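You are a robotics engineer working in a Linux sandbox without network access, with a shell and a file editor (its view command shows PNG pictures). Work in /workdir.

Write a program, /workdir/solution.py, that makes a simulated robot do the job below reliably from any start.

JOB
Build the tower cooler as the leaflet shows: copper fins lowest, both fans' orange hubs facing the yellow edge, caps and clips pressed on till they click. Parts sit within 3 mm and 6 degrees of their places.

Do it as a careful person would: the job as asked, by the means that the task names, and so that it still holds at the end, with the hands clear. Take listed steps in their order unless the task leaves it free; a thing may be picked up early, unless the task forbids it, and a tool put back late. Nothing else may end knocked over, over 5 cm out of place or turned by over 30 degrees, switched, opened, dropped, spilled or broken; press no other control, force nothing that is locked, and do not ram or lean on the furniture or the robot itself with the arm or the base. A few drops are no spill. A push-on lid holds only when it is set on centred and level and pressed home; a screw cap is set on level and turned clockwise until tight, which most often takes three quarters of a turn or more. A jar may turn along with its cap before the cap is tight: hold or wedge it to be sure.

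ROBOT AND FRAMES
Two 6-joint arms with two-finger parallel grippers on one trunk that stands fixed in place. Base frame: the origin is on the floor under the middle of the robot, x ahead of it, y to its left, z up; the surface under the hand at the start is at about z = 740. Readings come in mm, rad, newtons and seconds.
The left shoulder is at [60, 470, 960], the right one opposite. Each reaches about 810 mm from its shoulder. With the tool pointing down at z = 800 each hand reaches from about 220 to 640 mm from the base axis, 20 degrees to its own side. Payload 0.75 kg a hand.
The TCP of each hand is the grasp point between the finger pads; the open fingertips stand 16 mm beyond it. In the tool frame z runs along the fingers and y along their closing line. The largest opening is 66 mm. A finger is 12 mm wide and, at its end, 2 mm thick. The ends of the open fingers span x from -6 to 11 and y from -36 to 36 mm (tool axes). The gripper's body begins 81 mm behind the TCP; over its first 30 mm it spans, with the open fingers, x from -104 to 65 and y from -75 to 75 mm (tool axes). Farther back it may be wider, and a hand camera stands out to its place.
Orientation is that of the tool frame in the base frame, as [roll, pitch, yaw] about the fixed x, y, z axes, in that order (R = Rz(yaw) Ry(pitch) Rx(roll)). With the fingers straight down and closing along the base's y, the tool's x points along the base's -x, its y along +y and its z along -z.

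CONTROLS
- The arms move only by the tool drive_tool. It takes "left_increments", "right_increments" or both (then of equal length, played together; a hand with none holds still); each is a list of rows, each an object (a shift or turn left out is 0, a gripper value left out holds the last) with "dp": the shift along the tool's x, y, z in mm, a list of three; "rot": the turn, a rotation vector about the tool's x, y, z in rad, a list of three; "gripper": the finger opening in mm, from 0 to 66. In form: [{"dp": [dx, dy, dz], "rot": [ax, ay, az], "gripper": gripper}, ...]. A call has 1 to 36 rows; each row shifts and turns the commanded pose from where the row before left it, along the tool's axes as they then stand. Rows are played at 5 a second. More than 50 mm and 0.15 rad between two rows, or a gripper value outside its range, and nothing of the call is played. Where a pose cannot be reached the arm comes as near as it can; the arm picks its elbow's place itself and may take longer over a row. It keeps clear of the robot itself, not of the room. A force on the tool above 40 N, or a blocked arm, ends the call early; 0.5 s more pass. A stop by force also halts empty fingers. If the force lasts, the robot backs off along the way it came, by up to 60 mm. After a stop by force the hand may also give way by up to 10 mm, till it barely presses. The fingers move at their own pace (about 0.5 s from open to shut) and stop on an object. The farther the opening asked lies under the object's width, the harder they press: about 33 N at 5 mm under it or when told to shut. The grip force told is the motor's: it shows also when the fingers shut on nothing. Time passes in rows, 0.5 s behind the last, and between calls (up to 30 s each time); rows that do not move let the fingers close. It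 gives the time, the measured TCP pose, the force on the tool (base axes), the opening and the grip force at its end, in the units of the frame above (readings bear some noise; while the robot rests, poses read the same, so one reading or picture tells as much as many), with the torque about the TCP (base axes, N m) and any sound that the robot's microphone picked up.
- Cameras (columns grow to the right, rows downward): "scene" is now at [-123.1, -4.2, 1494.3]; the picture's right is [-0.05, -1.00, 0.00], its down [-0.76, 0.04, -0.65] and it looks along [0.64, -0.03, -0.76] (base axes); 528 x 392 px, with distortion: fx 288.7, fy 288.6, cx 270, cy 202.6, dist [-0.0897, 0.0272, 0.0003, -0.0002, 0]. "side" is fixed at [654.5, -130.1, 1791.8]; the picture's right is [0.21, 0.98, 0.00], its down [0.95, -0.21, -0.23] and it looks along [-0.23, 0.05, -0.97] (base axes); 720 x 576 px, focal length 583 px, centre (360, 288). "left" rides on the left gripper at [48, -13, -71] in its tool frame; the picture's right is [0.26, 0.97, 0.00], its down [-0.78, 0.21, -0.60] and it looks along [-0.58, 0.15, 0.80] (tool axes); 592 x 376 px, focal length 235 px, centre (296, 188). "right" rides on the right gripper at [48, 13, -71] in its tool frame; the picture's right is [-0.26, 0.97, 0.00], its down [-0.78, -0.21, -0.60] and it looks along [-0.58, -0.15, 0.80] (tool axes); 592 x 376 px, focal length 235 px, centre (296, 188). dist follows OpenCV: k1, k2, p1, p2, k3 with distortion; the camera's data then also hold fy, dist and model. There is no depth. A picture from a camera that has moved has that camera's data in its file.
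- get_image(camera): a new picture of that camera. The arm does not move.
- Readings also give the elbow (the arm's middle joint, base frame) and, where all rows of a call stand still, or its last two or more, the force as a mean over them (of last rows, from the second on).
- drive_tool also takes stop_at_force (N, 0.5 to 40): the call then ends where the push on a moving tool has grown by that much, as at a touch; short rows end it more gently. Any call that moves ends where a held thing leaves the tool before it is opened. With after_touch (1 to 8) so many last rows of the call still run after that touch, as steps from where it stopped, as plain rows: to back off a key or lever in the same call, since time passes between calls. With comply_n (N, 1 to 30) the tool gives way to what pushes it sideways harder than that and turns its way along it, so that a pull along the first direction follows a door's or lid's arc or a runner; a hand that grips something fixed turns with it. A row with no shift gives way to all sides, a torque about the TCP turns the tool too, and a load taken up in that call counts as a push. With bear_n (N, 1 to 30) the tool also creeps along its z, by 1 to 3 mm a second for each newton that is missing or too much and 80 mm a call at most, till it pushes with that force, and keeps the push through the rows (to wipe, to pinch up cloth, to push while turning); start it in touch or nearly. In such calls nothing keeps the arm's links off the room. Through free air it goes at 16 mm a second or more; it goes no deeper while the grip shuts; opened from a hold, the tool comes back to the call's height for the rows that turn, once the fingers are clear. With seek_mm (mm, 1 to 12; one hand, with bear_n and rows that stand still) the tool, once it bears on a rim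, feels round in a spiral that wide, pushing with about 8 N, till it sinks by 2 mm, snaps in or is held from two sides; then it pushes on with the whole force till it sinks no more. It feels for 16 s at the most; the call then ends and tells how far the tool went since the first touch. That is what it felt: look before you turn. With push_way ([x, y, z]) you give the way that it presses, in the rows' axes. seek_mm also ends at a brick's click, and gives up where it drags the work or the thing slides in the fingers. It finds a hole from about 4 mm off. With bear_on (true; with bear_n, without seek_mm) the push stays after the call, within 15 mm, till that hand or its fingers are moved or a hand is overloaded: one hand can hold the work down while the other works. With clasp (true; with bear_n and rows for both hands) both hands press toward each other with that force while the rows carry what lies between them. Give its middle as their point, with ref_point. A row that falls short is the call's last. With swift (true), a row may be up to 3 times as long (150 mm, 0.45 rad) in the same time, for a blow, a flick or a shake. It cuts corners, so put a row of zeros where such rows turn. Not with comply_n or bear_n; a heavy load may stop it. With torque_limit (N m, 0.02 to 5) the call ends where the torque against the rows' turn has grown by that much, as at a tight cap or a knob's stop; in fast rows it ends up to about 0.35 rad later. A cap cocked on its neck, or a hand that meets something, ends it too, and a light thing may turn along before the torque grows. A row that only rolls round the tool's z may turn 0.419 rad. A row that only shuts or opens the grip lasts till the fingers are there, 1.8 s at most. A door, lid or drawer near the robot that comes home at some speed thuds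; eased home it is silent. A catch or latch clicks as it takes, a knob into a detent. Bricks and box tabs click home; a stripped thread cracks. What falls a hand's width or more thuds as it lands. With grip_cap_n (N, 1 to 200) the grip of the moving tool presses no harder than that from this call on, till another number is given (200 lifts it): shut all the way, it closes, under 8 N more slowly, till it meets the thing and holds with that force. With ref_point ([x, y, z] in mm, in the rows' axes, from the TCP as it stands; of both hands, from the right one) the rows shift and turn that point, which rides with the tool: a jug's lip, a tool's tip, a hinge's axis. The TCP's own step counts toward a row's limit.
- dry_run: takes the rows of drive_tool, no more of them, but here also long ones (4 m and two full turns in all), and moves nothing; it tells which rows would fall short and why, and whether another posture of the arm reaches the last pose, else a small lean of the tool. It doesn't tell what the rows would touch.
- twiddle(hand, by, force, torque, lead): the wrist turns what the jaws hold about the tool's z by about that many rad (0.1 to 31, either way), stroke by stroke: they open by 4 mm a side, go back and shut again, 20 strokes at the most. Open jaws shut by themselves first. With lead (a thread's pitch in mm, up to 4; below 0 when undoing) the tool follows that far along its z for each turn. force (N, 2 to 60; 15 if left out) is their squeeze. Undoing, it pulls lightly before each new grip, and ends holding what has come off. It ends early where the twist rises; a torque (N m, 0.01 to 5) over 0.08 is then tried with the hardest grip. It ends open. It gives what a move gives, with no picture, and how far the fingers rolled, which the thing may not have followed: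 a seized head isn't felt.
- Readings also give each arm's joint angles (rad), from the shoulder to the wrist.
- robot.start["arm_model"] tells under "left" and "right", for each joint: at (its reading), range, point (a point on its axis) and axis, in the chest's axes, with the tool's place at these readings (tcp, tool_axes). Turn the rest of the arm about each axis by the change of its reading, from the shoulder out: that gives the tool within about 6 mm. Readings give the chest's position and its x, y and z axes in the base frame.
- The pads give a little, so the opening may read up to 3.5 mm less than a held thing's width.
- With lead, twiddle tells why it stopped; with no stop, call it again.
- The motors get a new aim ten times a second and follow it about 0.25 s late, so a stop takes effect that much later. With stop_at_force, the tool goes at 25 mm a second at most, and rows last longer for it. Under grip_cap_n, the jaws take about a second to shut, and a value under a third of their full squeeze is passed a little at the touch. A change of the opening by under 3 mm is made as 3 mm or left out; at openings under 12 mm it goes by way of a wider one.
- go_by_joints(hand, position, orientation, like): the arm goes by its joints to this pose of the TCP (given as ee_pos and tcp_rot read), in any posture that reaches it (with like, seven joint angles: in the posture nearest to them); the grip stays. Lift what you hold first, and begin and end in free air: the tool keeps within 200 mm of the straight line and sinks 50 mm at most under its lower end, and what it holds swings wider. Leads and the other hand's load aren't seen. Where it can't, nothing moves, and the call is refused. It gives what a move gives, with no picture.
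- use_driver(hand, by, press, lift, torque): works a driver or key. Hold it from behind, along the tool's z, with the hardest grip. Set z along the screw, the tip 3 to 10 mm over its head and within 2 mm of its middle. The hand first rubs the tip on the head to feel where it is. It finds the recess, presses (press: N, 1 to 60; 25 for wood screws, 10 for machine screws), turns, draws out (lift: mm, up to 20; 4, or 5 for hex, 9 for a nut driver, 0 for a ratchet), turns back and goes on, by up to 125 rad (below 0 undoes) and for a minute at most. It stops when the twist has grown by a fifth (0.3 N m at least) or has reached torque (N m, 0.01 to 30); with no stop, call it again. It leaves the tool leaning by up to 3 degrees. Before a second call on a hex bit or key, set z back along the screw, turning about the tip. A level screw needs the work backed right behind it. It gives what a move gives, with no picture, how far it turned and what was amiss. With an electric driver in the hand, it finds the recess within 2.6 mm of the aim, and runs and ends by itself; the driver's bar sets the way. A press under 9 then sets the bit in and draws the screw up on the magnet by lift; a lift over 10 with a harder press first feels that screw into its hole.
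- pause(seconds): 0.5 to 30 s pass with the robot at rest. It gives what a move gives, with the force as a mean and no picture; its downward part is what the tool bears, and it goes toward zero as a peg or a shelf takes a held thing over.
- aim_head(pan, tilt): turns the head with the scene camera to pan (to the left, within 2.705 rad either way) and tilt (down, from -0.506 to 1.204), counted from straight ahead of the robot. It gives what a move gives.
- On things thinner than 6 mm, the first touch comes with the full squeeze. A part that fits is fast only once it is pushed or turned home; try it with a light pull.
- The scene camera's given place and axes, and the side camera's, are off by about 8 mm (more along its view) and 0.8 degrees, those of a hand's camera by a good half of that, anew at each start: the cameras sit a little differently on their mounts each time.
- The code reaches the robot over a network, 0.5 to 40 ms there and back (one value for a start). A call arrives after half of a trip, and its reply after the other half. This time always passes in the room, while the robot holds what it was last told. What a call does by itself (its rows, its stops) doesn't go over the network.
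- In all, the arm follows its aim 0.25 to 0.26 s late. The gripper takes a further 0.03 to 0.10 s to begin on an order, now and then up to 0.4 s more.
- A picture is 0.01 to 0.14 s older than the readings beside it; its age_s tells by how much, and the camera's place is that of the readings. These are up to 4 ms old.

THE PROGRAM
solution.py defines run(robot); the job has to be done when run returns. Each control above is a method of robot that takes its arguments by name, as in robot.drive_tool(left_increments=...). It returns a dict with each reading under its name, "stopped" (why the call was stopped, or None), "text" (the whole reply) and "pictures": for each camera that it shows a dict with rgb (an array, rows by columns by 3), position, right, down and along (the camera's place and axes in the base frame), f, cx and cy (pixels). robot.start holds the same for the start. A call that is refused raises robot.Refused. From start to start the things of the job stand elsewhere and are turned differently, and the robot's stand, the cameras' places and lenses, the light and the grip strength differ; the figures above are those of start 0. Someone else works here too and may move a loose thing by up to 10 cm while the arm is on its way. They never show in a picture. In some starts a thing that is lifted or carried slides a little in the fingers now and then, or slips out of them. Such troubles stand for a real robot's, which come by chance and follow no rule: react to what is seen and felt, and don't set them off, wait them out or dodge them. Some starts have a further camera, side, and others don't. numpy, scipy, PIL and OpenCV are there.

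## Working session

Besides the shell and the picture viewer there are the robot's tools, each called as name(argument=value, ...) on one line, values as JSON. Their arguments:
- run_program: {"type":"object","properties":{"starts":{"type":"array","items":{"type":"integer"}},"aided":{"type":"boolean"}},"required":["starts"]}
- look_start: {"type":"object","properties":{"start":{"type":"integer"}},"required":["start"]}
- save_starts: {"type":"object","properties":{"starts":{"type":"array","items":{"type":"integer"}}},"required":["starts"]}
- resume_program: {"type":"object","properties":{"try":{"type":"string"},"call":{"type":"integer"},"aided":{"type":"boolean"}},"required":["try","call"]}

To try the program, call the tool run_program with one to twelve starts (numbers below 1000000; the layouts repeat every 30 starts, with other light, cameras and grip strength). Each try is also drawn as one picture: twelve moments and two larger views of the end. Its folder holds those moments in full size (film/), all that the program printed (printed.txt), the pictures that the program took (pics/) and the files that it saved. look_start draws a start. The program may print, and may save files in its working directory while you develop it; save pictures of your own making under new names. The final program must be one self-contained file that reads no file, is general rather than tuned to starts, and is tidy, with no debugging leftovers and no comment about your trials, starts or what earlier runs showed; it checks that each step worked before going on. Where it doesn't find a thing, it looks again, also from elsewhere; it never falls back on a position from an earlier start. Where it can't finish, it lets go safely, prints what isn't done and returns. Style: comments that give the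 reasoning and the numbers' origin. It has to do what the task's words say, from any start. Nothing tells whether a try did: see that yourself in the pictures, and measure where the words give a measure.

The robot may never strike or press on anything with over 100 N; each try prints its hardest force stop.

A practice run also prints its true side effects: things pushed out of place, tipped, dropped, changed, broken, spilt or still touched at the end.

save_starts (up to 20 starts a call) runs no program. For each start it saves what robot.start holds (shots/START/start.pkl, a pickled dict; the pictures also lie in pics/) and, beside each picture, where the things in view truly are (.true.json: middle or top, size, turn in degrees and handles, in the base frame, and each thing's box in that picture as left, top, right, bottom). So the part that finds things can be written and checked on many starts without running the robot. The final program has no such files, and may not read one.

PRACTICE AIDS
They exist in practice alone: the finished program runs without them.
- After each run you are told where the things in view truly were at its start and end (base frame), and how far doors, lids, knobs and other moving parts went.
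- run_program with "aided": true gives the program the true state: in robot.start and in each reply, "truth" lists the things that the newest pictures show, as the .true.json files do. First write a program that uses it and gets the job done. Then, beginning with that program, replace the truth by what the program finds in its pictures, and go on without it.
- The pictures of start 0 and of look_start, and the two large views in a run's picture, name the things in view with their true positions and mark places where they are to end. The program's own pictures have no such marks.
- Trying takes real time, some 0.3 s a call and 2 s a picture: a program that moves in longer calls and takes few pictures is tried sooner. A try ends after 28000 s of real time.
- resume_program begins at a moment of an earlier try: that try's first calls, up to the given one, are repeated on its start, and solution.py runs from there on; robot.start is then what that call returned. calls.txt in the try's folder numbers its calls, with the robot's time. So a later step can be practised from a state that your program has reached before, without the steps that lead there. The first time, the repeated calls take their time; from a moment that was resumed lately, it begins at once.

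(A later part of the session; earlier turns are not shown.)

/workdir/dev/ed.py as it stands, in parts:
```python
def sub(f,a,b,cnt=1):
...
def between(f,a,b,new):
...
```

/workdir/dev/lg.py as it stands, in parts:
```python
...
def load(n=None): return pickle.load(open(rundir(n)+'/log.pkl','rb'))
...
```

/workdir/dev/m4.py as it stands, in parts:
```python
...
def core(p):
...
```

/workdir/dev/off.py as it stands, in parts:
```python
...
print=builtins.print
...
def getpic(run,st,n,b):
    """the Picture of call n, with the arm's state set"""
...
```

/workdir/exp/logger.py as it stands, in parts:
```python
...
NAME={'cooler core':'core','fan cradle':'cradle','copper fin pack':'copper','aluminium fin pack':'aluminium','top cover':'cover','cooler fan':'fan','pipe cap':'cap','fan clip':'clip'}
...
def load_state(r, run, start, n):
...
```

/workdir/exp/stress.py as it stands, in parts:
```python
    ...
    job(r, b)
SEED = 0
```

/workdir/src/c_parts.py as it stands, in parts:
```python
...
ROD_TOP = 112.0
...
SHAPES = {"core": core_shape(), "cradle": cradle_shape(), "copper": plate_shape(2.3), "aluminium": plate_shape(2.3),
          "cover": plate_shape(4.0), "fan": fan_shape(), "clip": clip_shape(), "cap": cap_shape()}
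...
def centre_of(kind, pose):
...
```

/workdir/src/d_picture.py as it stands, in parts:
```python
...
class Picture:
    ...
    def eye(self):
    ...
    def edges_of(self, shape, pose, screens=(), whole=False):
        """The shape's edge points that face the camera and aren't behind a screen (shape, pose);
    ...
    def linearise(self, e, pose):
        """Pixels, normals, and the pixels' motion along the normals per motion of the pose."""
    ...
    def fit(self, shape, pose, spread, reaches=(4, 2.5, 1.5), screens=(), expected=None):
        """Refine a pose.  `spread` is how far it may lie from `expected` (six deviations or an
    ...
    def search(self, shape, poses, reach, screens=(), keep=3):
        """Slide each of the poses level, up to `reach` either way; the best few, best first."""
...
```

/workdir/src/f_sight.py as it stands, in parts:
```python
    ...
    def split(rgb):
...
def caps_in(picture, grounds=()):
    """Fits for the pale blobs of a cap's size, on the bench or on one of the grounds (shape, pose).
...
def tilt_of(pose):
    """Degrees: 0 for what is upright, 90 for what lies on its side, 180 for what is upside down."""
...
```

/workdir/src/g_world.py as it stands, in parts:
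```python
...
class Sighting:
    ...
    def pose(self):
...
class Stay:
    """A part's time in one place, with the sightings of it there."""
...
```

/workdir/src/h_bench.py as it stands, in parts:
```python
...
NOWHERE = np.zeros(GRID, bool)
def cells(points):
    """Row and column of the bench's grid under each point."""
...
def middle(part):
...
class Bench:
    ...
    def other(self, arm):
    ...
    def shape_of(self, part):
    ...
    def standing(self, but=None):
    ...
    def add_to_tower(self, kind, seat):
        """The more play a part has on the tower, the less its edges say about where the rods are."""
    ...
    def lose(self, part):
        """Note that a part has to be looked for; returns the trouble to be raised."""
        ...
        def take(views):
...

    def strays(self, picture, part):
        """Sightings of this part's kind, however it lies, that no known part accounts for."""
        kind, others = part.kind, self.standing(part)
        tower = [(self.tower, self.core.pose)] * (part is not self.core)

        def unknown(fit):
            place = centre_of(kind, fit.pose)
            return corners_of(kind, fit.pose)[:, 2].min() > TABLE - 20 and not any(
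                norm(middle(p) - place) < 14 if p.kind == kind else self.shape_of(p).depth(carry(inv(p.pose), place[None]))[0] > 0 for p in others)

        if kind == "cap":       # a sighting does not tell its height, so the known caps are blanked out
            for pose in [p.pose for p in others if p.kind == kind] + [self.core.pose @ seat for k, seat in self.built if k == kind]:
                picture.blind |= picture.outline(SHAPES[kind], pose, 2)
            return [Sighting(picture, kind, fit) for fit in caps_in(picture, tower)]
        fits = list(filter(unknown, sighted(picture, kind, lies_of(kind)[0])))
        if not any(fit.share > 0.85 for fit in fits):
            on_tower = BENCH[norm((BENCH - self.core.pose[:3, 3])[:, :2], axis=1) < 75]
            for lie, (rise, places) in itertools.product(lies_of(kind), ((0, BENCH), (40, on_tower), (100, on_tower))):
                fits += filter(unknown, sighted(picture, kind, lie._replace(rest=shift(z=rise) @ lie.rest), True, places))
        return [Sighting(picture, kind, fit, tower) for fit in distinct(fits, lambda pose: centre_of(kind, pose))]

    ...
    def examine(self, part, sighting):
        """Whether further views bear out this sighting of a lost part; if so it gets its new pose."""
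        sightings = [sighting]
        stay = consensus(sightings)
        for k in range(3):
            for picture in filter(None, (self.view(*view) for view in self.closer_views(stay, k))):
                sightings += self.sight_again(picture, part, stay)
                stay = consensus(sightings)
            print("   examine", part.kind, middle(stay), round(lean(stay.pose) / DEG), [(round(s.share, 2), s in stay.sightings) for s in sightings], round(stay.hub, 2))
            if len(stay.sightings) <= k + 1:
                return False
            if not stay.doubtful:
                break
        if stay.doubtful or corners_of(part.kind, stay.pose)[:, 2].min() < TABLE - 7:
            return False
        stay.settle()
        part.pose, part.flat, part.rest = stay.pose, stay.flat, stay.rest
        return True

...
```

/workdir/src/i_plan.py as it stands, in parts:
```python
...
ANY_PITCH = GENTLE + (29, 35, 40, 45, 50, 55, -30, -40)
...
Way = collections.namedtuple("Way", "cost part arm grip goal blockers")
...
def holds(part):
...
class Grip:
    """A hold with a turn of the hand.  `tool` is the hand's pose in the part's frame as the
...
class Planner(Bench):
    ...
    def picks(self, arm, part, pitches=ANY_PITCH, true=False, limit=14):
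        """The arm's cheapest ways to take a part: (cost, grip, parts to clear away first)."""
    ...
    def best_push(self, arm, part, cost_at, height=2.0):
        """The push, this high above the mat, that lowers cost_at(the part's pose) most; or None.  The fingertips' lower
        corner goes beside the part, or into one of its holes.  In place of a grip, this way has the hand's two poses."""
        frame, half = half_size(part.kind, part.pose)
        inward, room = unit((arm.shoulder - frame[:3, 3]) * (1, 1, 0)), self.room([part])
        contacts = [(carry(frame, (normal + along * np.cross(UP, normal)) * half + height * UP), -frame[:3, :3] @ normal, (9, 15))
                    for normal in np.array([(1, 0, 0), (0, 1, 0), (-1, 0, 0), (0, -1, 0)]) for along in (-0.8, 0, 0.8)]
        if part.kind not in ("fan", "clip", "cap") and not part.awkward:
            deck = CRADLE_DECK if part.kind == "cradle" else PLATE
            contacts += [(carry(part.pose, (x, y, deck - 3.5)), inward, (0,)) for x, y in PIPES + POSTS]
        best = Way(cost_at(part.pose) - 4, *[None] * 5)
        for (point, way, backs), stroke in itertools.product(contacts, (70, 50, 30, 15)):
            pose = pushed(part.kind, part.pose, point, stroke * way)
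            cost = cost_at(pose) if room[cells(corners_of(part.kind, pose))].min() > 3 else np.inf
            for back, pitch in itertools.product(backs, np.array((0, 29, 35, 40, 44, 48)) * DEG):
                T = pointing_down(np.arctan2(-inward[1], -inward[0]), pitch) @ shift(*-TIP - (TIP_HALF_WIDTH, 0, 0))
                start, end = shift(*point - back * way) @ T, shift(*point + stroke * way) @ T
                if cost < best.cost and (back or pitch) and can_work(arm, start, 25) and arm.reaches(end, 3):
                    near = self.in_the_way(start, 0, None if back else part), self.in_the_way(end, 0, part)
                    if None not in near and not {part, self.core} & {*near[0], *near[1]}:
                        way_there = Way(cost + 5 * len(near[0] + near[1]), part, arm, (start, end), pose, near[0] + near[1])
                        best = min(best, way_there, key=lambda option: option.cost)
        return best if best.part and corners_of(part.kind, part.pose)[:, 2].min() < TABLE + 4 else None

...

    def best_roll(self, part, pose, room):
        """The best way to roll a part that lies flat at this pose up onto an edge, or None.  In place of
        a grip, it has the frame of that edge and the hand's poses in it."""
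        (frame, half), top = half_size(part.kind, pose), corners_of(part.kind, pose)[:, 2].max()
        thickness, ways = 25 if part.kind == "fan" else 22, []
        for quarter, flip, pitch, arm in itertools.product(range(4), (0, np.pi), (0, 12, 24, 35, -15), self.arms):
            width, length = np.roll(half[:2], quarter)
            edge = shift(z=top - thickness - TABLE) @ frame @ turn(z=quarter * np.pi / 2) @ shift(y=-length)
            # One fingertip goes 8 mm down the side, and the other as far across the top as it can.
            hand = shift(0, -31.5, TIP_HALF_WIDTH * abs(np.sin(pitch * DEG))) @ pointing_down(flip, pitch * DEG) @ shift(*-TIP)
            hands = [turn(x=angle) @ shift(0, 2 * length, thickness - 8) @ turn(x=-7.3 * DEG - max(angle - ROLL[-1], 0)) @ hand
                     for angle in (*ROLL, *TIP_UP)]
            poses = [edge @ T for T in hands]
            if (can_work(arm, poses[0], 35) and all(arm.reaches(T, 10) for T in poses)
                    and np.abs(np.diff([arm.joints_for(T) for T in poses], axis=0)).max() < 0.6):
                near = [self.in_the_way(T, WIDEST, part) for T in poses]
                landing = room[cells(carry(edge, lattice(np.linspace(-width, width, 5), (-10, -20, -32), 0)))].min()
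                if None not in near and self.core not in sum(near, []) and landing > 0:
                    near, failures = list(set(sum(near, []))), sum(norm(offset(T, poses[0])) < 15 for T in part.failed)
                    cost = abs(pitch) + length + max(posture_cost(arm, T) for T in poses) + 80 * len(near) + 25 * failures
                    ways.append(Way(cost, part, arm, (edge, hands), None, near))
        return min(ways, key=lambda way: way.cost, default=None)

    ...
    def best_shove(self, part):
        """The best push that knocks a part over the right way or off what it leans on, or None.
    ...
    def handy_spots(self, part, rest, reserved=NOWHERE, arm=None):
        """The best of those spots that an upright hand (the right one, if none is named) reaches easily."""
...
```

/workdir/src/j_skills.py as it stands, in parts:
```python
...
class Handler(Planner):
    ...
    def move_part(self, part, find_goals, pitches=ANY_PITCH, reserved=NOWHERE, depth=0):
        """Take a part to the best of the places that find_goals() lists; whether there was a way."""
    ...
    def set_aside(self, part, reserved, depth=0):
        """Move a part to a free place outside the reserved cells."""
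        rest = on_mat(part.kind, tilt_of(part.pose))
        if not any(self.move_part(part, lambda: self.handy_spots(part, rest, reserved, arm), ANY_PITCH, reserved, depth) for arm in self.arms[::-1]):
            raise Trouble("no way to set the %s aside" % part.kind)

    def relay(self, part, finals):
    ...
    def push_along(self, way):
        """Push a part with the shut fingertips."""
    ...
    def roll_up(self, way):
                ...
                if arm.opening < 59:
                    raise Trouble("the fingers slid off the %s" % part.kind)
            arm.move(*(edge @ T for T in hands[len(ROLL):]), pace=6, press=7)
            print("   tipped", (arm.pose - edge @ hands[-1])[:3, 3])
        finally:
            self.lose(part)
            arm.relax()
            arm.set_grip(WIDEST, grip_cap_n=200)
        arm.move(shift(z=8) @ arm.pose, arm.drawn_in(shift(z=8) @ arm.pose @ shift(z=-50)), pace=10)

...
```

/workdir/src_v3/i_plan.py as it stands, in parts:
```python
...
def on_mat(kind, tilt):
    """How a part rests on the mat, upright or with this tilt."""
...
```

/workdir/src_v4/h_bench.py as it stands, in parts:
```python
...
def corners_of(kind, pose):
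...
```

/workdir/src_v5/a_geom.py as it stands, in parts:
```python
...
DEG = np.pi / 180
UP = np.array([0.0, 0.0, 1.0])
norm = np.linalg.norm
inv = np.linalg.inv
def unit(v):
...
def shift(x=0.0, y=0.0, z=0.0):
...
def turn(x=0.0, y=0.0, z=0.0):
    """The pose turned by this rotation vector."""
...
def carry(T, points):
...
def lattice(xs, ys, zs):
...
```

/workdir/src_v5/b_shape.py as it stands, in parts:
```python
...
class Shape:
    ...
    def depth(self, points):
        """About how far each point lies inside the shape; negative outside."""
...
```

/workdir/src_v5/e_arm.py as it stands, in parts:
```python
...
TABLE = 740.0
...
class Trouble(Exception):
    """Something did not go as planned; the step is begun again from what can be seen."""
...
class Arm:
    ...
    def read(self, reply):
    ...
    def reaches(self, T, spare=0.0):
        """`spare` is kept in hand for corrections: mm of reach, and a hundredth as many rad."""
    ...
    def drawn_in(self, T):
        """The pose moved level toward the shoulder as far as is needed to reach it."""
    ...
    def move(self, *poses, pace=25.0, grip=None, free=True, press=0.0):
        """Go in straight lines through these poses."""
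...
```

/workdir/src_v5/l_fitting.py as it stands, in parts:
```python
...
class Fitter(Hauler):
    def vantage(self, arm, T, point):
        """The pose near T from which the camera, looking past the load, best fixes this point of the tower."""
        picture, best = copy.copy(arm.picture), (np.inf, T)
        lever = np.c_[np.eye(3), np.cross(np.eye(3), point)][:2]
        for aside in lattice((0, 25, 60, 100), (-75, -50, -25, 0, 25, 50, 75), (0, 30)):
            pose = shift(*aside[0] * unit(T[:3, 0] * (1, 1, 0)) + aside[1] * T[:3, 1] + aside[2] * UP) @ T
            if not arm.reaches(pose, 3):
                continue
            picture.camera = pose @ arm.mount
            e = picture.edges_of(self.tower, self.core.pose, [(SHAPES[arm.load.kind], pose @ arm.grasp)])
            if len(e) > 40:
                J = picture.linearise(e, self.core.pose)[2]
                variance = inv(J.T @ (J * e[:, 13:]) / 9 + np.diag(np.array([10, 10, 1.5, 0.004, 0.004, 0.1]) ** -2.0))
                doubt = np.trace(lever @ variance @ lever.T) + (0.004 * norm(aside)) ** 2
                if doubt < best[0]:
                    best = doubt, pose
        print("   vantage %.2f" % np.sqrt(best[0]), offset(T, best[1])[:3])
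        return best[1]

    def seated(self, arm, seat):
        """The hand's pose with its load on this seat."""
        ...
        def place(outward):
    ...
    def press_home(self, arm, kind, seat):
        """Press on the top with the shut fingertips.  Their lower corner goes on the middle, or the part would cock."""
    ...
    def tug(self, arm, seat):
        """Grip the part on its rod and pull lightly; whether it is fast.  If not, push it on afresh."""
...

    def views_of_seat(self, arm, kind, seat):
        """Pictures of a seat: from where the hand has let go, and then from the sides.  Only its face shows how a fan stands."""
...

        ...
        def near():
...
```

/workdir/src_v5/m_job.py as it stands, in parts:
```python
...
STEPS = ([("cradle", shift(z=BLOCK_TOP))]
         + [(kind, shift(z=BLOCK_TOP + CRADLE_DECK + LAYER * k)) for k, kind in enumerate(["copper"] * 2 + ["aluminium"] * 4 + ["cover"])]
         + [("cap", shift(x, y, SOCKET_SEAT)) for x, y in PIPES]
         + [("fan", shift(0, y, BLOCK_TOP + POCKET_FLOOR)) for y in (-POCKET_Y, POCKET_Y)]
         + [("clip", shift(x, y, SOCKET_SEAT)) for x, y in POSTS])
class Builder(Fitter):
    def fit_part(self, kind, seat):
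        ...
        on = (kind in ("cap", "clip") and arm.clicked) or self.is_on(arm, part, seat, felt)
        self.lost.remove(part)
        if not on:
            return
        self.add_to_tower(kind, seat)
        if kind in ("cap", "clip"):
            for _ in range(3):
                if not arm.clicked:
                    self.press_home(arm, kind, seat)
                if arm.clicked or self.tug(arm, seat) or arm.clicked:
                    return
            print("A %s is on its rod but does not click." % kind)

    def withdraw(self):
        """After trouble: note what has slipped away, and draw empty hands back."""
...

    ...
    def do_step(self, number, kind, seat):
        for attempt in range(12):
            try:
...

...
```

```bash
cd /workdir && cat > /tmp/p2.py <<'EOF'
exec(open('/workdir/dev/ed.py').read())
between('h_bench.py','''    def strays(self, picture, part):''','''        if kind == "cap":       # a sighting does not''','''    def unaccounted(self, part, pose):
        """Whether what was seen at this pose can be this part: it is not one that is known, or some detail of one."""
        place, (apart, clear) = centre_of(part.kind, pose), (8, 3) if part.kind == "cap" else (14, 0)
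        return corners_of(part.kind, pose)[:, 2].min() > TABLE - 20 and all(
            norm(middle(p) - place) > apart if p.kind == part.kind else self.shape_of(p).depth(carry(inv(p.pose), place[None]))[0] < -clear
            for p in self.standing(part))

    def strays(self, picture, part):
        """Sightings of this part's kind, however it lies, that no known part accounts for."""
        kind, others = part.kind, self.standing(part)
        tower = [(self.tower, self.core.pose)] * (part is not self.core)

        def unknown(fit):
            return self.unaccounted(part, fit.pose)

''')
sub('h_bench.py','''            return [Sighting(picture, kind, fit) for fit in caps_in(picture, tower)]''',
'''            fits = sorted(caps_in(picture, tower), key=lambda fit: norm((fit.pose - part.pose)[:2, 3]))
            return [Sighting(picture, kind, fit) for fit in fits]''')
sub('h_bench.py','''        if stay.doubtful or corners_of(part.kind, stay.pose)[:, 2].min() < TABLE - 7:''',
'''        if stay.doubtful or corners_of(part.kind, stay.pose)[:, 2].min() < TABLE - 7 or not self.unaccounted(part, stay.pose):''')
sub('j_skills.py','''        """Move a part to a free place outside the reserved cells."""
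        rest = on_mat(part.kind, tilt_of(part.pose))
        if not any(self.move_part(part, lambda: self.handy_spots(part, rest, reserved, arm), ANY_PITCH, reserved, depth) for arm in self.arms[::-1]):
            raise Trouble("no way to set the %s aside" % part.kind)
''','''        """Move a part to a free place outside the reserved cells.  If it is hemmed in, it is pushed clear;
        whatever the fingers may brush on the way has to be found again."""
        rest = on_mat(part.kind, tilt_of(part.pose))
        if any(self.move_part(part, lambda: self.handy_spots(part, rest, reserved, arm), ANY_PITCH, reserved, depth) for arm in self.arms[::-1]):
            return
        way = self.push_clear(part) or self.best_shove(part)
        if way is not None:
            self.push_along(way)
            for moved in {part, *way.blockers}:
                self.lose(moved)
        raise Trouble("the %s cannot be lifted out of the way" % part.kind)
''')
sub('i_plan.py','''    def best_roll(self, part, pose, room):''','''    def push_clear(self, part):
        """The push that does most to get a part away from the others, and nearer if it is far; or None."""
        room = self.room([part])

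        def cost_at(pose):
            far = min(norm(pose[:2, 3] - arm.shoulder[:2]) for arm in self.arms) - 560
            return max(far, 0) / 3 - 3 * min(room[cells(corners_of(part.kind, pose))].min(), 25)

        return min(filter(None, (self.best_push(arm, part, cost_at) for arm in self.arms)), key=lambda way: way.cost, default=None)

    def best_roll(self, part, pose, room):''')
sub('i_plan.py','''                        way_there = Way(cost + 5 * len(near[0] + near[1]), part, arm, (start, end), pose, near[0] + near[1])
                        best = min(best, way_there, key=lambda option: option.cost)''','''                        near = near[0] + near[1]
                        more = sum(40 if other.kind == "fan" else 5 for other in near)      # a fan falls easily
                        best = min(best, Way(cost + more, part, arm, (start, end), pose, near), key=lambda option: option.cost)''')
between('m_job.py','''        self.lost.remove(part)
        if not on:''','''    def withdraw(self):''','''        self.lost.remove(part)
        if on and kind in ("cap", "clip") and not self.snaps_home(arm, kind, seat):
            self.loose.append(part)     # it is taken off and looked at afresh
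            self.set_aside(part, NOWHERE)
            self.lose(part)
            raise Trouble("the %s does not click" % kind)
        if on:
            self.add_to_tower(kind, seat)

''')
sub('l_fitting.py','''    def views_of_seat(self, arm, kind, seat):''','''    def snaps_home(self, arm, kind, seat):
        """Press on a cap or a clip until it has clicked or proves fast; whether it does."""
        for _ in range(3):
            with contextlib.suppress(Trouble):      # the robot's own stop on force only ends one press
                if not arm.clicked:
                    self.press_home(arm, kind, seat)
                if arm.clicked or self.tug(arm, seat):
                    return True
        return arm.clicked

    def views_of_seat(self, arm, kind, seat):''')
sub('m_job.py','for attempt in range(12):','for attempt in range(20):')
EOF
python /tmp/p2.py; cat > /tmp/t.py <<'EOF'
import sys; sys.path.insert(0,'/workdir/dev')
from off import *
for st,n in ((2,453),(1,106)):
    b=load_state(None,41,st,n)
    cover=[p for p in b.loose if p.kind in('cover',)][0]
    for c in [p for p in b.loose if p.kind=='cap']:
        print(st,'cap',middle(c).round(),tilt_of(c.pose),'cover',(inv(cover.pose)@c.pose)[:3,3].round(),'core',(inv(b.core.pose)@c.pose)[:3,3].round(),b.unaccounted(c,c.pose),[(len(b.picks(a,c)),[[q.kind for q in p[2]] for p in b.picks(a,c)[:2]]) for a in b.arms])
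        t=time.time(); w=b.push_clear(c); print('   ',w and (round(w.cost),w.arm.side,(w.goal-c.pose)[:2,3].round(),[p.kind for p in w.blockers]),round(time.time()-t,1))
EOF
python /tmp/t.py | cut -c1-220
```

```text
2 cap [613. -86. 746.] 0 cover [46.  7. -0.] core [-268.   35.    2.] True [(0, []), (0, [])]
    (-47, 'right', array([-55.,  -1.]), ['cover']) 0.1
2 cap [ 334. -255.  746.] 0 cover [-117.  289.   -0.] core [-24. 251.  -0.] True [(0, []), (20, [[], []])]
    None 0.1
2 cap [ 344. -205.  746.] 0 cover [-68. 278.  -0.] core [-25. 201.  -0.] True [(0, []), (60, [[], []])]
    None 0.1
2 cap [277.  79. 746.] 0 cover [218. 339.  -0.] core [ 91. -67.  -2.] True [(14, [[], []]), (14, [[], []])]
    None 0.3
1 cap [ 659. -211.  746.] 0 cover [ 113. -303.    0.] core [-77. 165.   2.] True [(0, []), (14, [[], []])]
    (-66, 'right', array([-70.,  -5.]), []) 0.1
1 cap [ 496. -220.  746.] 0 cover [  24. -166.    0.] core [ 84. 188.   1.] True [(0, []), (14, [[], []])]
    None 0.1
1 cap [ 557. -264.  746.] 0 cover [  16. -240.    0.] core [ 20. 226.   1.] True [(0, []), (59, [[], []])]
    (-75, 'right', array([-3., 50.]), []) 0.2
1 cap [544. -36. 759.] 0 cover [ 208. -116.   13.] core [53.  0. 13.] False [(0, []), (0, [])]
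    None 0.2
```

```bash
cd /workdir && awk '$1>=630 && $1<=664' runs/041_start6/debug.txt | cut -c1-150; echo; awk '$1>=165 && $1<=262' runs/041_start5/debug.txt | cut -c1-150 | head -70
```

```text
 630    load fan 0.91 213 [-0.24 -0.12  0.47 -0.12 -0.1  -0.17]
 630    vantage 0.86 [  0. -25.   0.]
 631 DROP fan [411. -81. 884.]
 632    heard: thud
 632 Once more, as the fan was let fall.
 639    examine fan [ 474.43 -149.62  751.76] 89 [(0.91, True), (0.95, True), (0.96, True)] -4.11
 639    roll up right [ 434.96 -156.4   739.79] -80.25708997431953 [-0.   -0.13 -0.99] 48
 641    measure fan 0.74 316 [ 0.03 -0.45  0.24 -0.31 -0.07 -0.44] [0.86 0.79]
 647    rolled 64.1 [2.8, 2.6, 16.6] 12.3
 648    rolled 64.1 [4.1, 2.8, 16.3] 12.2 [-1.2  -1.12 -1.78]
 649    rolled 63.9 [-2.7, 0.5, 14.1] 12.0 [-2.73 -1.2  -2.98]
 650    tipped [1.19 0.26 0.01]
 652 Once more, as the right arm cannot reach a pose.
 659    examine fan [ 423.26 -157.92  778.67] 0 [(0.89, True), (0.95, True), (0.87, True)] -0.5
 661    measure fan 0.85 311 [ 0.05 -0.33 -0.34 -0.   -0.04 -0.04] [0.82 0.58]
 663    measure fan 0.79 310 [ 0.22 -0.31  0.02 -0.04  0.02 -0.09] [0.82 0.5 ]

 165    load cradle 0.78 243 [-0.63 -0.05 -0.31  0.09 -0.14  0.02]
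 165    vantage 1.09 [24.78 50.01 -3.32]
 167    load cradle 0.74 243 [-0.02  0.01 -0.01  0.04  0.05 -0.  ]
 167    measure core 0.77 74 [-2.06  0.05 -1.17  0.25  0.22 -0.21] [0.   0.14 0.67]
 173    hover h 3 miss [0.06 0.36 3.57]
 174    sinks to 75.0: 83.6 [-12.92  -0.99   0.18  -0.72  -0.01] False
 175    vantage 1.09 [24.76 49.99 -3.44]
 177    load cradle 0.74 243 [-0.2   0.01  0.04  0.04  0.74 -0.01]
 177    measure core 0.74 73 [ 0.17 -0.    0.17 -0.01 -0.01 -0.07] [0.   0.14 0.67]
 184    hover h 2 miss [-0.12 -1.22  0.55]
 185    sinks to 75.0: 83.6 [-14.35  -0.65   0.06  -0.57   0.13] False
 186    vantage 1.10 [24.72 49.99 -3.75]
 188    load cradle 0.75 243 [-0.14 -0.01 -0.01 -0.05  0.58 -0.03]
 188    measure core 0.81 66 [-0.19  0.01 -0.14 -0.    0.04  0.06] [0.   0.14 0.67]
 195    hover h 2 miss [ 0.32 -0.11  1.95]
 196    sinks to 75.0: 83.8 [-15.31  -1.3    0.27  -0.86  -0.22] False
 197    vantage 1.12 [-0. 75.  0.]
 199    load cradle 0.76 243 [-0.16  0.01 -0.02  0.06  0.75 -0.04]
 199    measure core 0.77 118 [ 1.44  1.33  0.46 -0.12  0.05 -2.02] [0.33 0.21 0.58]
 206    hover h 2 miss [0.45 1.03 3.31]
 207    sinks to 75.0: 83.4 [-16.95  -0.75   0.08  -0.8   -0.01] False
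 208    vantage 1.12 [-0. 75.  0.]
 210    load cradle 0.76 243 [ 0.01 -0.01  0.   -0.04 -0.06 -0.01]
 210    measure core 0.75 123 [ 0.21 -0.29  0.25  0.   -0.03 -0.15] [0.33 0.36 0.58]
 214    hover h 6 miss [0.25 0.21 3.51]
 215    sinks to 75.0: 81.8 [-14.75  -0.81   0.    -0.49  -0.31] False
 216    vantage 1.12 [ 0. 75. -0.]
 218    load cradle 0.76 243 [-0.   -0.   -0.   -0.02 -0.03  0.  ]
 218    measure core 0.77 124 [ 0.08  0.26  0.19 -0.01  0.   -0.1 ] [0.33 0.21 0.58]
 223    hover h 4.5 miss [-0.3  -0.17  4.08]
 224    sinks to 75.0: 83.0 [-16.13  -0.01  -0.    -0.64   0.04] False
 225 Once more, as the cradle does not go onto the rods.
 228    load cradle 0.77 243 [ 0.02  0.01 -0.07  0.   -0.06  0.02]
 230    put miss [ 0.91  0.2  -0.94]
 234    measure cradle 0.83 262 [-0.31 -0.31 -0.35  0.12  0.07 -0.42] [0.59 0.67]
 236    measure cradle 0.86 298 [ 0.19  0.32 -0.49 -0.13 -0.12 -0.  ] [0.62 0.78]
 238    measure cradle 0.83 263 [-0.19 -0.21  0.28  0.1   0.14  0.03] [0.59 0.67]
 242    pick cradle right pitch 8 skew 0 miss [ 1.1  -0.95  0.98] width 42.9 44.1 32.9
 244    load cradle 0.78 243 [ 0.07  0.03 -0.45  0.34 -0.26  0.02]
 244    vantage 1.09 [ 0. 75.  0.]
 246    load cradle 0.75 243 [-0.01  0.01  0.02  0.02  0.02  0.  ]
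 246    measure core 0.78 107 [-0.09 -1.08 -1.33  0.03 -0.07  2.25] [0.33 0.21 0.42]
 253    hover h 2 miss [-0.03 -0.79  2.63]
 254    sinks to 75.0: 83.0 [-12.32  -1.23   0.06  -0.39   0.06] False
 255    vantage 1.09 [24.77 49.99 -3.36]
 257    load cradle 0.74 243 [-0.11  0.    0.02  0.05  0.33 -0.01]
 257    measure core 0.71 71 [-1.59 -0.19  0.44  0.11  0.06 -0.17] [0.   0.14 0.67]
```

```bash
cd /workdir && awk '$1>=257 && $1<=320' runs/041_start5/debug.txt | cut -c1-150 | head -30; awk '$1>=120 && $1<=165' runs/041_start5/debug.txt | cut -c1-150 | tail -12; cat > /tmp/t.py <<'EOF'
import sys; sys.path.insert(0,'/workdir/dev')
from off import *
L=pickle.load(open('/workdir/runs/041_start5/log.pkl','rb'))
for e in L[150:300]:
    if e['name']=='get_image' and e['out'].get('truth'): print(e['n'],[(t['name'][-6:],t['centre'],t['yaw'],t['tilt']) for t in e['out']['truth'] if NAME.get(t['name']) in('core','cradle')])
EOF
python /tmp/t.py | cut -c1-200;  python dev/show.py 41 5 167 199 246 257
```

```text
 257    load cradle 0.74 243 [-0.11  0.    0.02  0.05  0.33 -0.01]
 257    measure core 0.71 71 [-1.59 -0.19  0.44  0.11  0.06 -0.17] [0.   0.14 0.67]
 263    hover h 3 miss [0.28 0.24 3.45]
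 264    sinks to 75.0: 83.6 [-13.82  -1.82   0.07  -0.58  -0.04] False
 265    vantage 1.09 [24.75 49.98 -3.52]
 267    load cradle 0.75 242 [-0.17 -0.    0.05  0.01  0.71 -0.  ]
 267    measure core 0.75 66 [-0.09  0.17 -0.09 -0.02 -0.03  0.06] [0.   0.14 0.67]
 274    hover h 2 miss [0.01 0.92 2.3 ]
 275    sinks to 75.0: 83.9 [-14.76  -1.13   0.24  -0.54  -0.11] False
 276    vantage 1.12 [ 0. 75.  0.]
 278    load cradle 0.77 242 [-0.13 -0.    0.02 -0.    0.51 -0.05]
 278    measure core 0.76 124 [ 1.53  1.01  0.68 -0.12  0.05 -1.96] [0.33 0.21 0.58]
 283    hover h 4.5 miss [0.31 0.24 4.65]
 284    sinks to 75.0: 82.4 [-15.11  -0.43   0.13  -0.36  -0.39] False
 285    vantage 1.12 [ 0. 75.  0.]
 287    load cradle 0.76 242 [ 0.18 -0.    0.07  0.02 -0.86  0.04]
 287    measure core 0.77 121 [ 0.21 -1.1  -1.25  0.03 -0.13  2.25] [0.33 0.29 0.42]
 294    hover h 2 miss [-0.34 -1.19  2.73]
 295    sinks to 75.0: 77.1 [-11.73  -1.36   0.21  -0.16   0.1 ] False
 296    sinks to -3.0: 1.0 [-0.54 -2.08  0.03  0.   -0.05] False
 299    measure core 0.9 392 [-0.19  0.08  1.08  0.04  0.03 -0.03] [0.33 0.14 0.75]
 299    over_seat cradle 0.81 144 0 [ 0.76  0.47 -0.07 -0.18 -0.04 -0.14]
 299    near [ 0.76  0.47 -0.07 -0.18 -0.04 -0.14]
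 299   STEP 1 copper
 302    measure copper 0.91 208 [ 0.04 -3.37  0.59  0.16 -0.01  0.4 ] [1. 1.]
 304    measure copper 0.94 207 [ 0.16 -0.65 -0.46  0.09  0.06  0.03] [1.   0.97]
 308    pick copper left pitch 0 skew 0 miss [-0.88 -0.15 -0.31] width 42.9 44.1 32.8
 310    load copper 0.9 190 [-0.29 -0.03  0.42  0.4  -0.   -0.11]
 310    vantage 0.78 [  0. -75.  -0.]
 312    load copper 0.83 191 [-0.19 -0.   -0.24 -0.34  0.39  0.03]
 140 route 92 -> 14 [('r', array([327.,   8.]))]
 142    measure core 0.84 744 [ 0.76 -0.12  0.21  0.05 -0.04 -0.15] [1.   1.   0.83]
 144    measure core 0.84 656 [-0.24 -0.15 -0.44 -0.02 -0.02  0.03] [1.   0.86 0.75]
 148    pick core right pitch 15 skew 0 miss [-0.31 -0.53 -0.27] width 39.7 39 32.7
 152    hauled -29 [-14. -27.   0.] lift 11 width 40.0
 155    measure core 0.84 683 [-4.03  1.57  0.59 -0.01 -0.02 -1.9 ] [1.   0.86 0.75]
 155 route 8 -> -2 []
 157    measure cradle 0.86 295 [ 0.15  0.08 -0.17 -0.15 -0.07  0.01] [0.78 0.81]
 159    measure cradle 0.83 253 [-0.2   0.39  0.05  0.17  0.05  0.03] [0.66 0.69]
 163    pick cradle right pitch 8 skew 0 miss [1.95 0.54 0.97] width 42.9 44.1 32.7
 165    load cradle 0.78 243 [-0.63 -0.05 -0.31  0.09 -0.14  0.02]
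 165    vantage 1.09 [24.78 50.01 -3.32]
155 [('r core', [330.0, 13.0, 796.0], -97.0, 0), ('cradle', [511.0, -75.0, 751.0], -100.0, 0)]
157 [('r core', [330.0, 13.0, 796.0], -97.0, 0), ('cradle', [511.0, -75.0, 751.0], -100.0, 0)]
159 [('r core', [330.0, 13.0, 796.0], -97.0, 0), ('cradle', [511.0, -75.0, 751.0], -100.0, 0)]
165 [('r core', [330.0, 13.0, 796.0], -97.0, 0), ('cradle', [510.0, -77.0, 769.0], -100.0, 1)]
167 [('r core', [330.0, 13.0, 796.0], -97.0, 0), ('cradle', [276.0, -6.0, 881.0], -97.0, 0)]
177 [('r core', [330.0, 13.0, 796.0], -97.0, 0), ('cradle', [278.0, -3.0, 878.0], -97.0, 1)]
188 [('r core', [330.0, 13.0, 796.0], -97.0, 0), ('cradle', [277.0, -4.0, 881.0], -97.0, 0)]
199 [('r core', [330.0, 13.0, 796.0], -97.0, 0), ('cradle', [257.0, 25.0, 883.0], -98.0, 1)]
210 [('r core', [330.0, 13.0, 796.0], -97.0, 0), ('cradle', [257.0, 26.0, 884.0], -99.0, 1)]
218 [('r core', [330.0, 13.0, 796.0], -97.0, 0), ('cradle', [256.0, 27.0, 883.0], -99.0, 0)]
228 [('r core', [330.0, 13.0, 796.0], -97.0, 0), ('cradle', [513.0, -66.0, 777.0], -180.0, 1)]
234 [('r core', [330.0, 13.0, 796.0], -97.0, 0), ('cradle', [512.0, -68.0, 751.0], 180.0, 0)]
236 [('r core', [330.0, 13.0, 796.0], -97.0, 0), ('cradle', [512.0, -68.0, 751.0], 180.0, 0)]
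238 [('r core', [330.0, 13.0, 796.0], -97.0, 0), ('cradle', [512.0, -68.0, 751.0], 180.0, 0)]
244 [('r core', [330.0, 13.0, 796.0], -97.0, 0), ('cradle', [511.0, -69.0, 771.0], 180.0, 1)]
246 [('r core', [330.0, 13.0, 796.0], -97.0, 0), ('cradle', [257.0, 25.0, 881.0], -99.0, 0)]
257 [('r core', [330.0, 13.0, 796.0], -97.0, 0), ('cradle', [278.0, -4.0, 879.0], -97.0, 0)]
267 [('r core', [330.0, 13.0, 796.0], -97.0, 0), ('cradle', [277.0, -2.0, 881.0], -97.0, 0)]
278 [('r core', [330.0, 13.0, 796.0], -97.0, 0), ('cradle', [257.0, 26.0, 881.0], -97.0, 1)]
287 [('r core', [330.0, 13.0, 796.0], -97.0, 0), ('cradle', [258.0, 27.0, 882.0], -99.0, 1)]
299 [('r core', [330.0, 13.0, 796.0], -97.0, 0), ('cradle', [330.0, 14.0, 779.0], -97.0, 0)]
```

View /workdir/v/a.png

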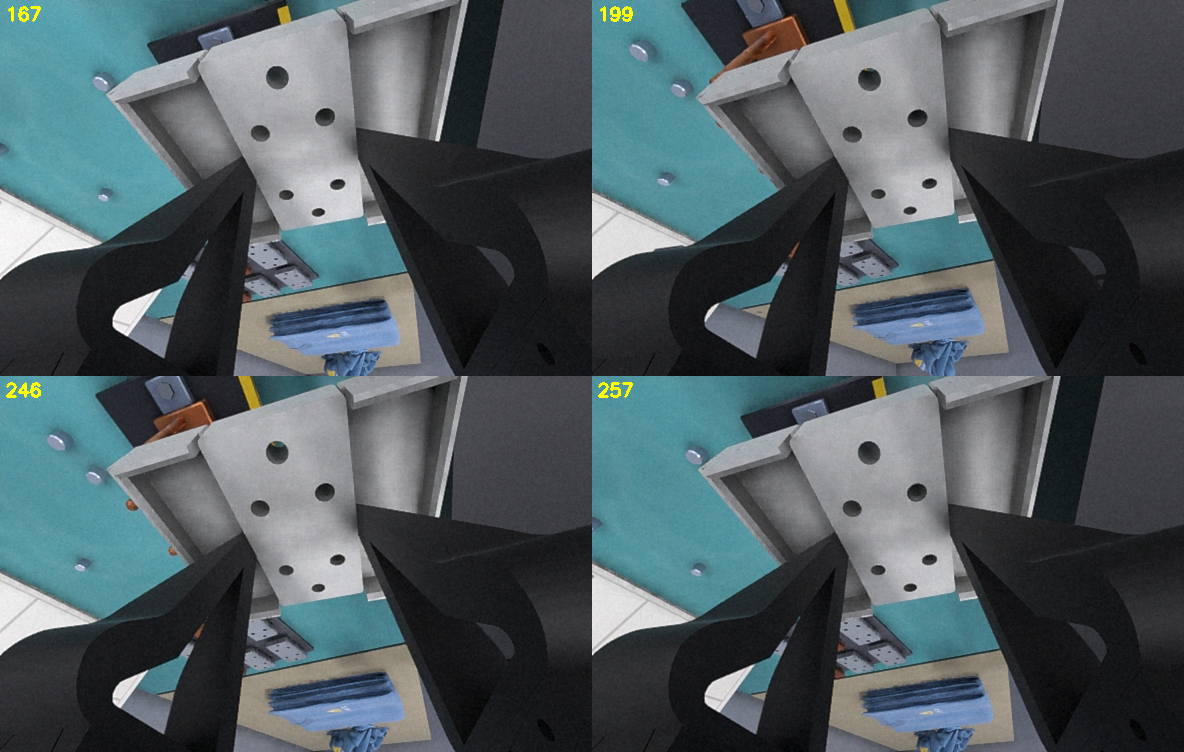

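```bash
cd /workdir && cat > dev/thr.py <<'EOF'
import sys,re,glob,collections
rows=collections.defaultdict(list)
for run in sys.argv[1:]:
  for f in sorted(glob.glob('/workdir/runs/%03d_start*/debug.txt'%int(run))):
    kind=None; tries=[]
    def flush():
        if tries: rows[kind].append((f.split('/')[3][-2:].strip('t'),len(tries),tries[0]))
    for l in open(f):
        m=re.search(r'STEP \d+ (\w+)',l)
        if m: flush(); kind=m[1]; tries=[]
        m=re.search(r'vantage (\S+) \[(.*)\]',l)
        if m: v=(m[1],[round(float(x)) for x in m[2].split()]); tries.append(v); want=True
        m=re.search(r'measure core (\S+) (\d+)',l)
        if m and tries and len(tries[-1])==2: tries[-1]+=(int(m[2]),)
    flush()
for k,v in rows.items():
    print(k,len(v),collections.Counter(n for _,n,_ in v).most_common())
    if k=='cradle' and len(sys.argv)>1:
        for r in v: print('   ',r)
EOF
python dev/thr.py 26 27 41 | cut -c1-150
```

```text
cradle 26 [(1, 23), (2, 2), (11, 1)]
    ('10', 1, ('1.20', [0, 75, 0], 71))
    ('11', 1, ('1.01', [0, 75, 0], 101))
    ('12', 1, ('1.45', [-11, -50, -28], 64))
    ('13', 1, ('1.36', [0, -75, 0], 42))
    ('14', 1, ('1.14', [0, -75, 0], 144))
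    ('17', 1, ('1.01', [0, 75, 0], 103))
    ('2', 1, ('1.30', [0, -75, 0], 74))
    ('7', 1, ('1.10', [0, 75, 0], 100))
    ('9', 1, ('1.34', [0, 75, 0], 45))
    ('19', 1, ('1.13', [0, 75, 0], 70))
    ('20', 2, ('1.21', [0, -75, 0]))
    ('21', 1, ('1.28', [0, -75, 0], 106))
    ('22', 1, ('1.25', [0, 75, 0], 52))
    ('23', 1, ('1.18', [0, -75, 0], 117))
    ('24', 1, ('1.26', [0, 75, 0], 54))
    ('25', 1, ('1.47', [-8, -75, -29], 81))
    ('27', 1, ('1.15', [0, -75, 0], 160))
    ('28', 1, ('1.48', [0, 75, 0], 48))
    ('0', 2, ('1.16', [0, 75, 0]))
    ('2', 1, ('1.48', [0, 25, 0], 33))
    ('3', 1, ('1.11', [0, 75, 0], 114))
    ('5', 11, ('1.09', [25, 50, -3], 74))
    ('6', 1, ('0.98', [25, -75, 0], 121))
    ('7', 1, ('1.09', [0, 75, 0], 66))
    ('8', 1, ('1.17', [0, 75, 0], 63))
    ('9', 1, ('1.30', [0, -75, 0], 105))
copper 52 [(1, 46), (2, 4), (3, 2)]
aluminium 104 [(1, 85), (2, 17), (6, 1), (3, 1)]
cover 25 [(1, 23), (2, 2)]
cap 100 [(1, 88), (2, 9), (3, 2), (4, 1)]
fan 49 [(1, 41), (2, 7), (7, 1)]
clip 43 [(1, 39), (9, 1), (4, 1), (2, 1), (3, 1)]
```

```bash
cd /workdir && cat > /tmp/t.py <<'EOF'
import sys; sys.path.insert(0,'/workdir/dev')
from off import *
b=load_state(None,41,5,299); b.built=[]; b.tower=SHAPES['core']
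arm,pic,tr=getpic(41,5,167,b)
part=Stay('cradle',np.eye(4)); seat=STEPS[0][1]
def table(flip,tn):
    grip=Grip(holds(part)[0],flip,8*DEG); arm.take(part,grip,grip.held); arm.picture=pic
    st=seat@turn(z=tn*DEG); entry=ROD_TOP-seat[2,3]; T=shift(z=entry+18)@b.seated(arm,st); point=seat[:3,3]+entry*UP
    if not arm.reaches(T,3): return
    print('flip',flip,tn)
    picture=copy.copy(pic); lever = np.c_[np.eye(3), np.cross(np.eye(3), point)][:2]
    for z in (0,30,60):
      for x in (-50,-25,0,25,60,100):
        row=[]
        for y in (-130,-100,-75,-50,0,50,75,100,130):
            pose = shift(*x * unit(T[:3, 0] * (1, 1, 0)) + y * T[:3, 1] + z * UP) @ T
            if not arm.reaches(pose,3): row.append('      -  '); continue
            picture.camera = pose @ arm.mount
            e = picture.edges_of(b.tower, b.core.pose, [(SHAPES['cradle'], pose @ arm.grasp)])
            if len(e)<=40: row.append('      .  '); continue
            J = picture.linearise(e, b.core.pose)[2]
            v = inv(J.T @ (J * e[:, 13:]) / 9 + np.diag(np.array([10, 10, 1.5, 0.004, 0.004, 0.1]) ** -2.0))
            row.append('%5.2f/%3d'%(np.sqrt(np.trace(lever@v@lever.T)),e[:,13].sum()))
        print('%4d %3d'%(x,z),*row)
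table(0,0); table(0,180)
EOF
python /tmp/t.py | cut -c1-220
```

```text
flip 0 0
 -50   0       -         -         -         .    1.37/ 61  1.06/ 88  0.93/140  0.83/240       -  
 -25   0       -         -         -         .    1.16/ 89  0.92/191       -         -         -  
   0   0       -         -         -         .    2.12/ 54       -         -         -         -  
  25   0       -         -         -         -         -         -         -         -         -  
  60   0       -         -         -         -         -         -         -         -         -  
 100   0       -         -         -         -         -         -         -         -         -  
 -50  30       -         -         -         .    1.53/ 87  1.05/130  1.01/157       -         -  
 -25  30       -         -         -         .    1.21/ 75       -         -         -         -  
   0  30       -         -         -         .         -         -         -         -         -  
  25  30       -         -         -         -         -         -         -         -         -  
  60  30       -         -         -         -         -         -         -         -         -  
 100  30       -         -         -         -         -         -         -         -         -  
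 -50  60       -         -         -         .    1.30/112  1.04/176       -         -         -  
 -25  60       -         -         -         .    1.37/ 53       -         -         -         -  
   0  60       -         -         -         .         -         -         -         -         -  
  25  60       -         -         -         -         -         -         -         -         -  
  60  60       -         -         -         -         -         -         -         -         -  
 100  60       -         -         -         -         -         -         -         -         -  
flip 0 180
 -50   0       -         -         -         -    1.48/ 48  1.05/ 69  0.92/126       -         -  
 -25   0       -         -         -         .    1.21/ 75  0.91/177  0.87/221       -         -  
   0   0       -    1.12/214  1.46/ 59       .    2.40/ 38  1.30/ 76  1.06/104       -         -  
  25   0  0.91/384  1.12/251  1.68/ 46       .    1.70/ 31  1.13/ 64       -         -         -  
  60   0  0.97/398  1.62/191       .         .         .         .         -         -         -  
 100   0  1.43/228  1.65/104       .         .    2.75/ 89  2.91/ 83       -         -         -  
 -50  30       -         -         -         -         -    1.04/108  0.99/142       -         -  
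 -25  30       -         -         -         .    1.26/ 64  0.97/187  0.93/224       -         -  
   0  30       -         -         .         .    3.01/ 50  1.31/ 99  1.15/113       -         -  
  25  30  1.07/345  1.41/153       .         .         .    1.25/ 61       -         -         -  
  60  30  1.21/354  1.68/130       .         .         .         .         -         -         -  
 100  30  1.32/248  1.90/ 73       .         .         .         .         -         -         -  
 -50  60       -         -         -         -         -    1.03/156  1.03/167  1.00/204  0.95/297
 -25  60       -         -         -         -    1.50/ 40  1.03/173  0.99/212  0.97/253  0.95/299
   0  60       -         -         .         .    2.64/ 61  1.39/121  1.28/138  1.14/152  1.09/213
  25  60       -         .         .         .         .    1.41/ 58  1.16/ 80  1.14/ 95  1.15/119
  60  60  1.41/276       .         .         .         .         .         .         .         .  
 100  60  1.45/222       .         .         .         .         .         .         .         .  
```

```bash
cd /workdir && cat > /tmp/p3.py <<'EOF'
exec(open('/workdir/dev/ed.py').read())
sub('l_fitting.py','lattice((0, 25, 60, 100), (-75, -50, -25, 0, 25, 50, 75), (0, 30))','lattice((-50, -25, 0, 25, 60, 100), range(-125, 126, 25), (0, 30))')
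sub('j_skills.py','''        arm.move(shift(z=8) @ arm.pose, arm.drawn_in(shift(z=8) @ arm.pose @ shift(z=-50)), pace=10)''','''        arm.move(shift(z=8) @ arm.pose, arm.drawn_in(shift(z=8) @ arm.pose @ shift(z=-50)), pace=10)''')
EOF
python /tmp/p3.py; sed -i 's/^SEED = 0/SEED = 1/' exp/stress.py; ./mk.sh exp/stress.py; grep -n "" runs/041_start6/calls.txt | sed -n 648,655p | cut -c1-200
```

```text
648:648 931.3 s drive_tool
649:649 934.9 s drive_tool
650:650 937.5 s drive_tool
651:651 938.4 s drive_tool
652:652 940.0 s drive_tool
653:653 942.7 s drive_tool
654:654 946.7 s drive_tool
655:655 946.7 s get_image
```

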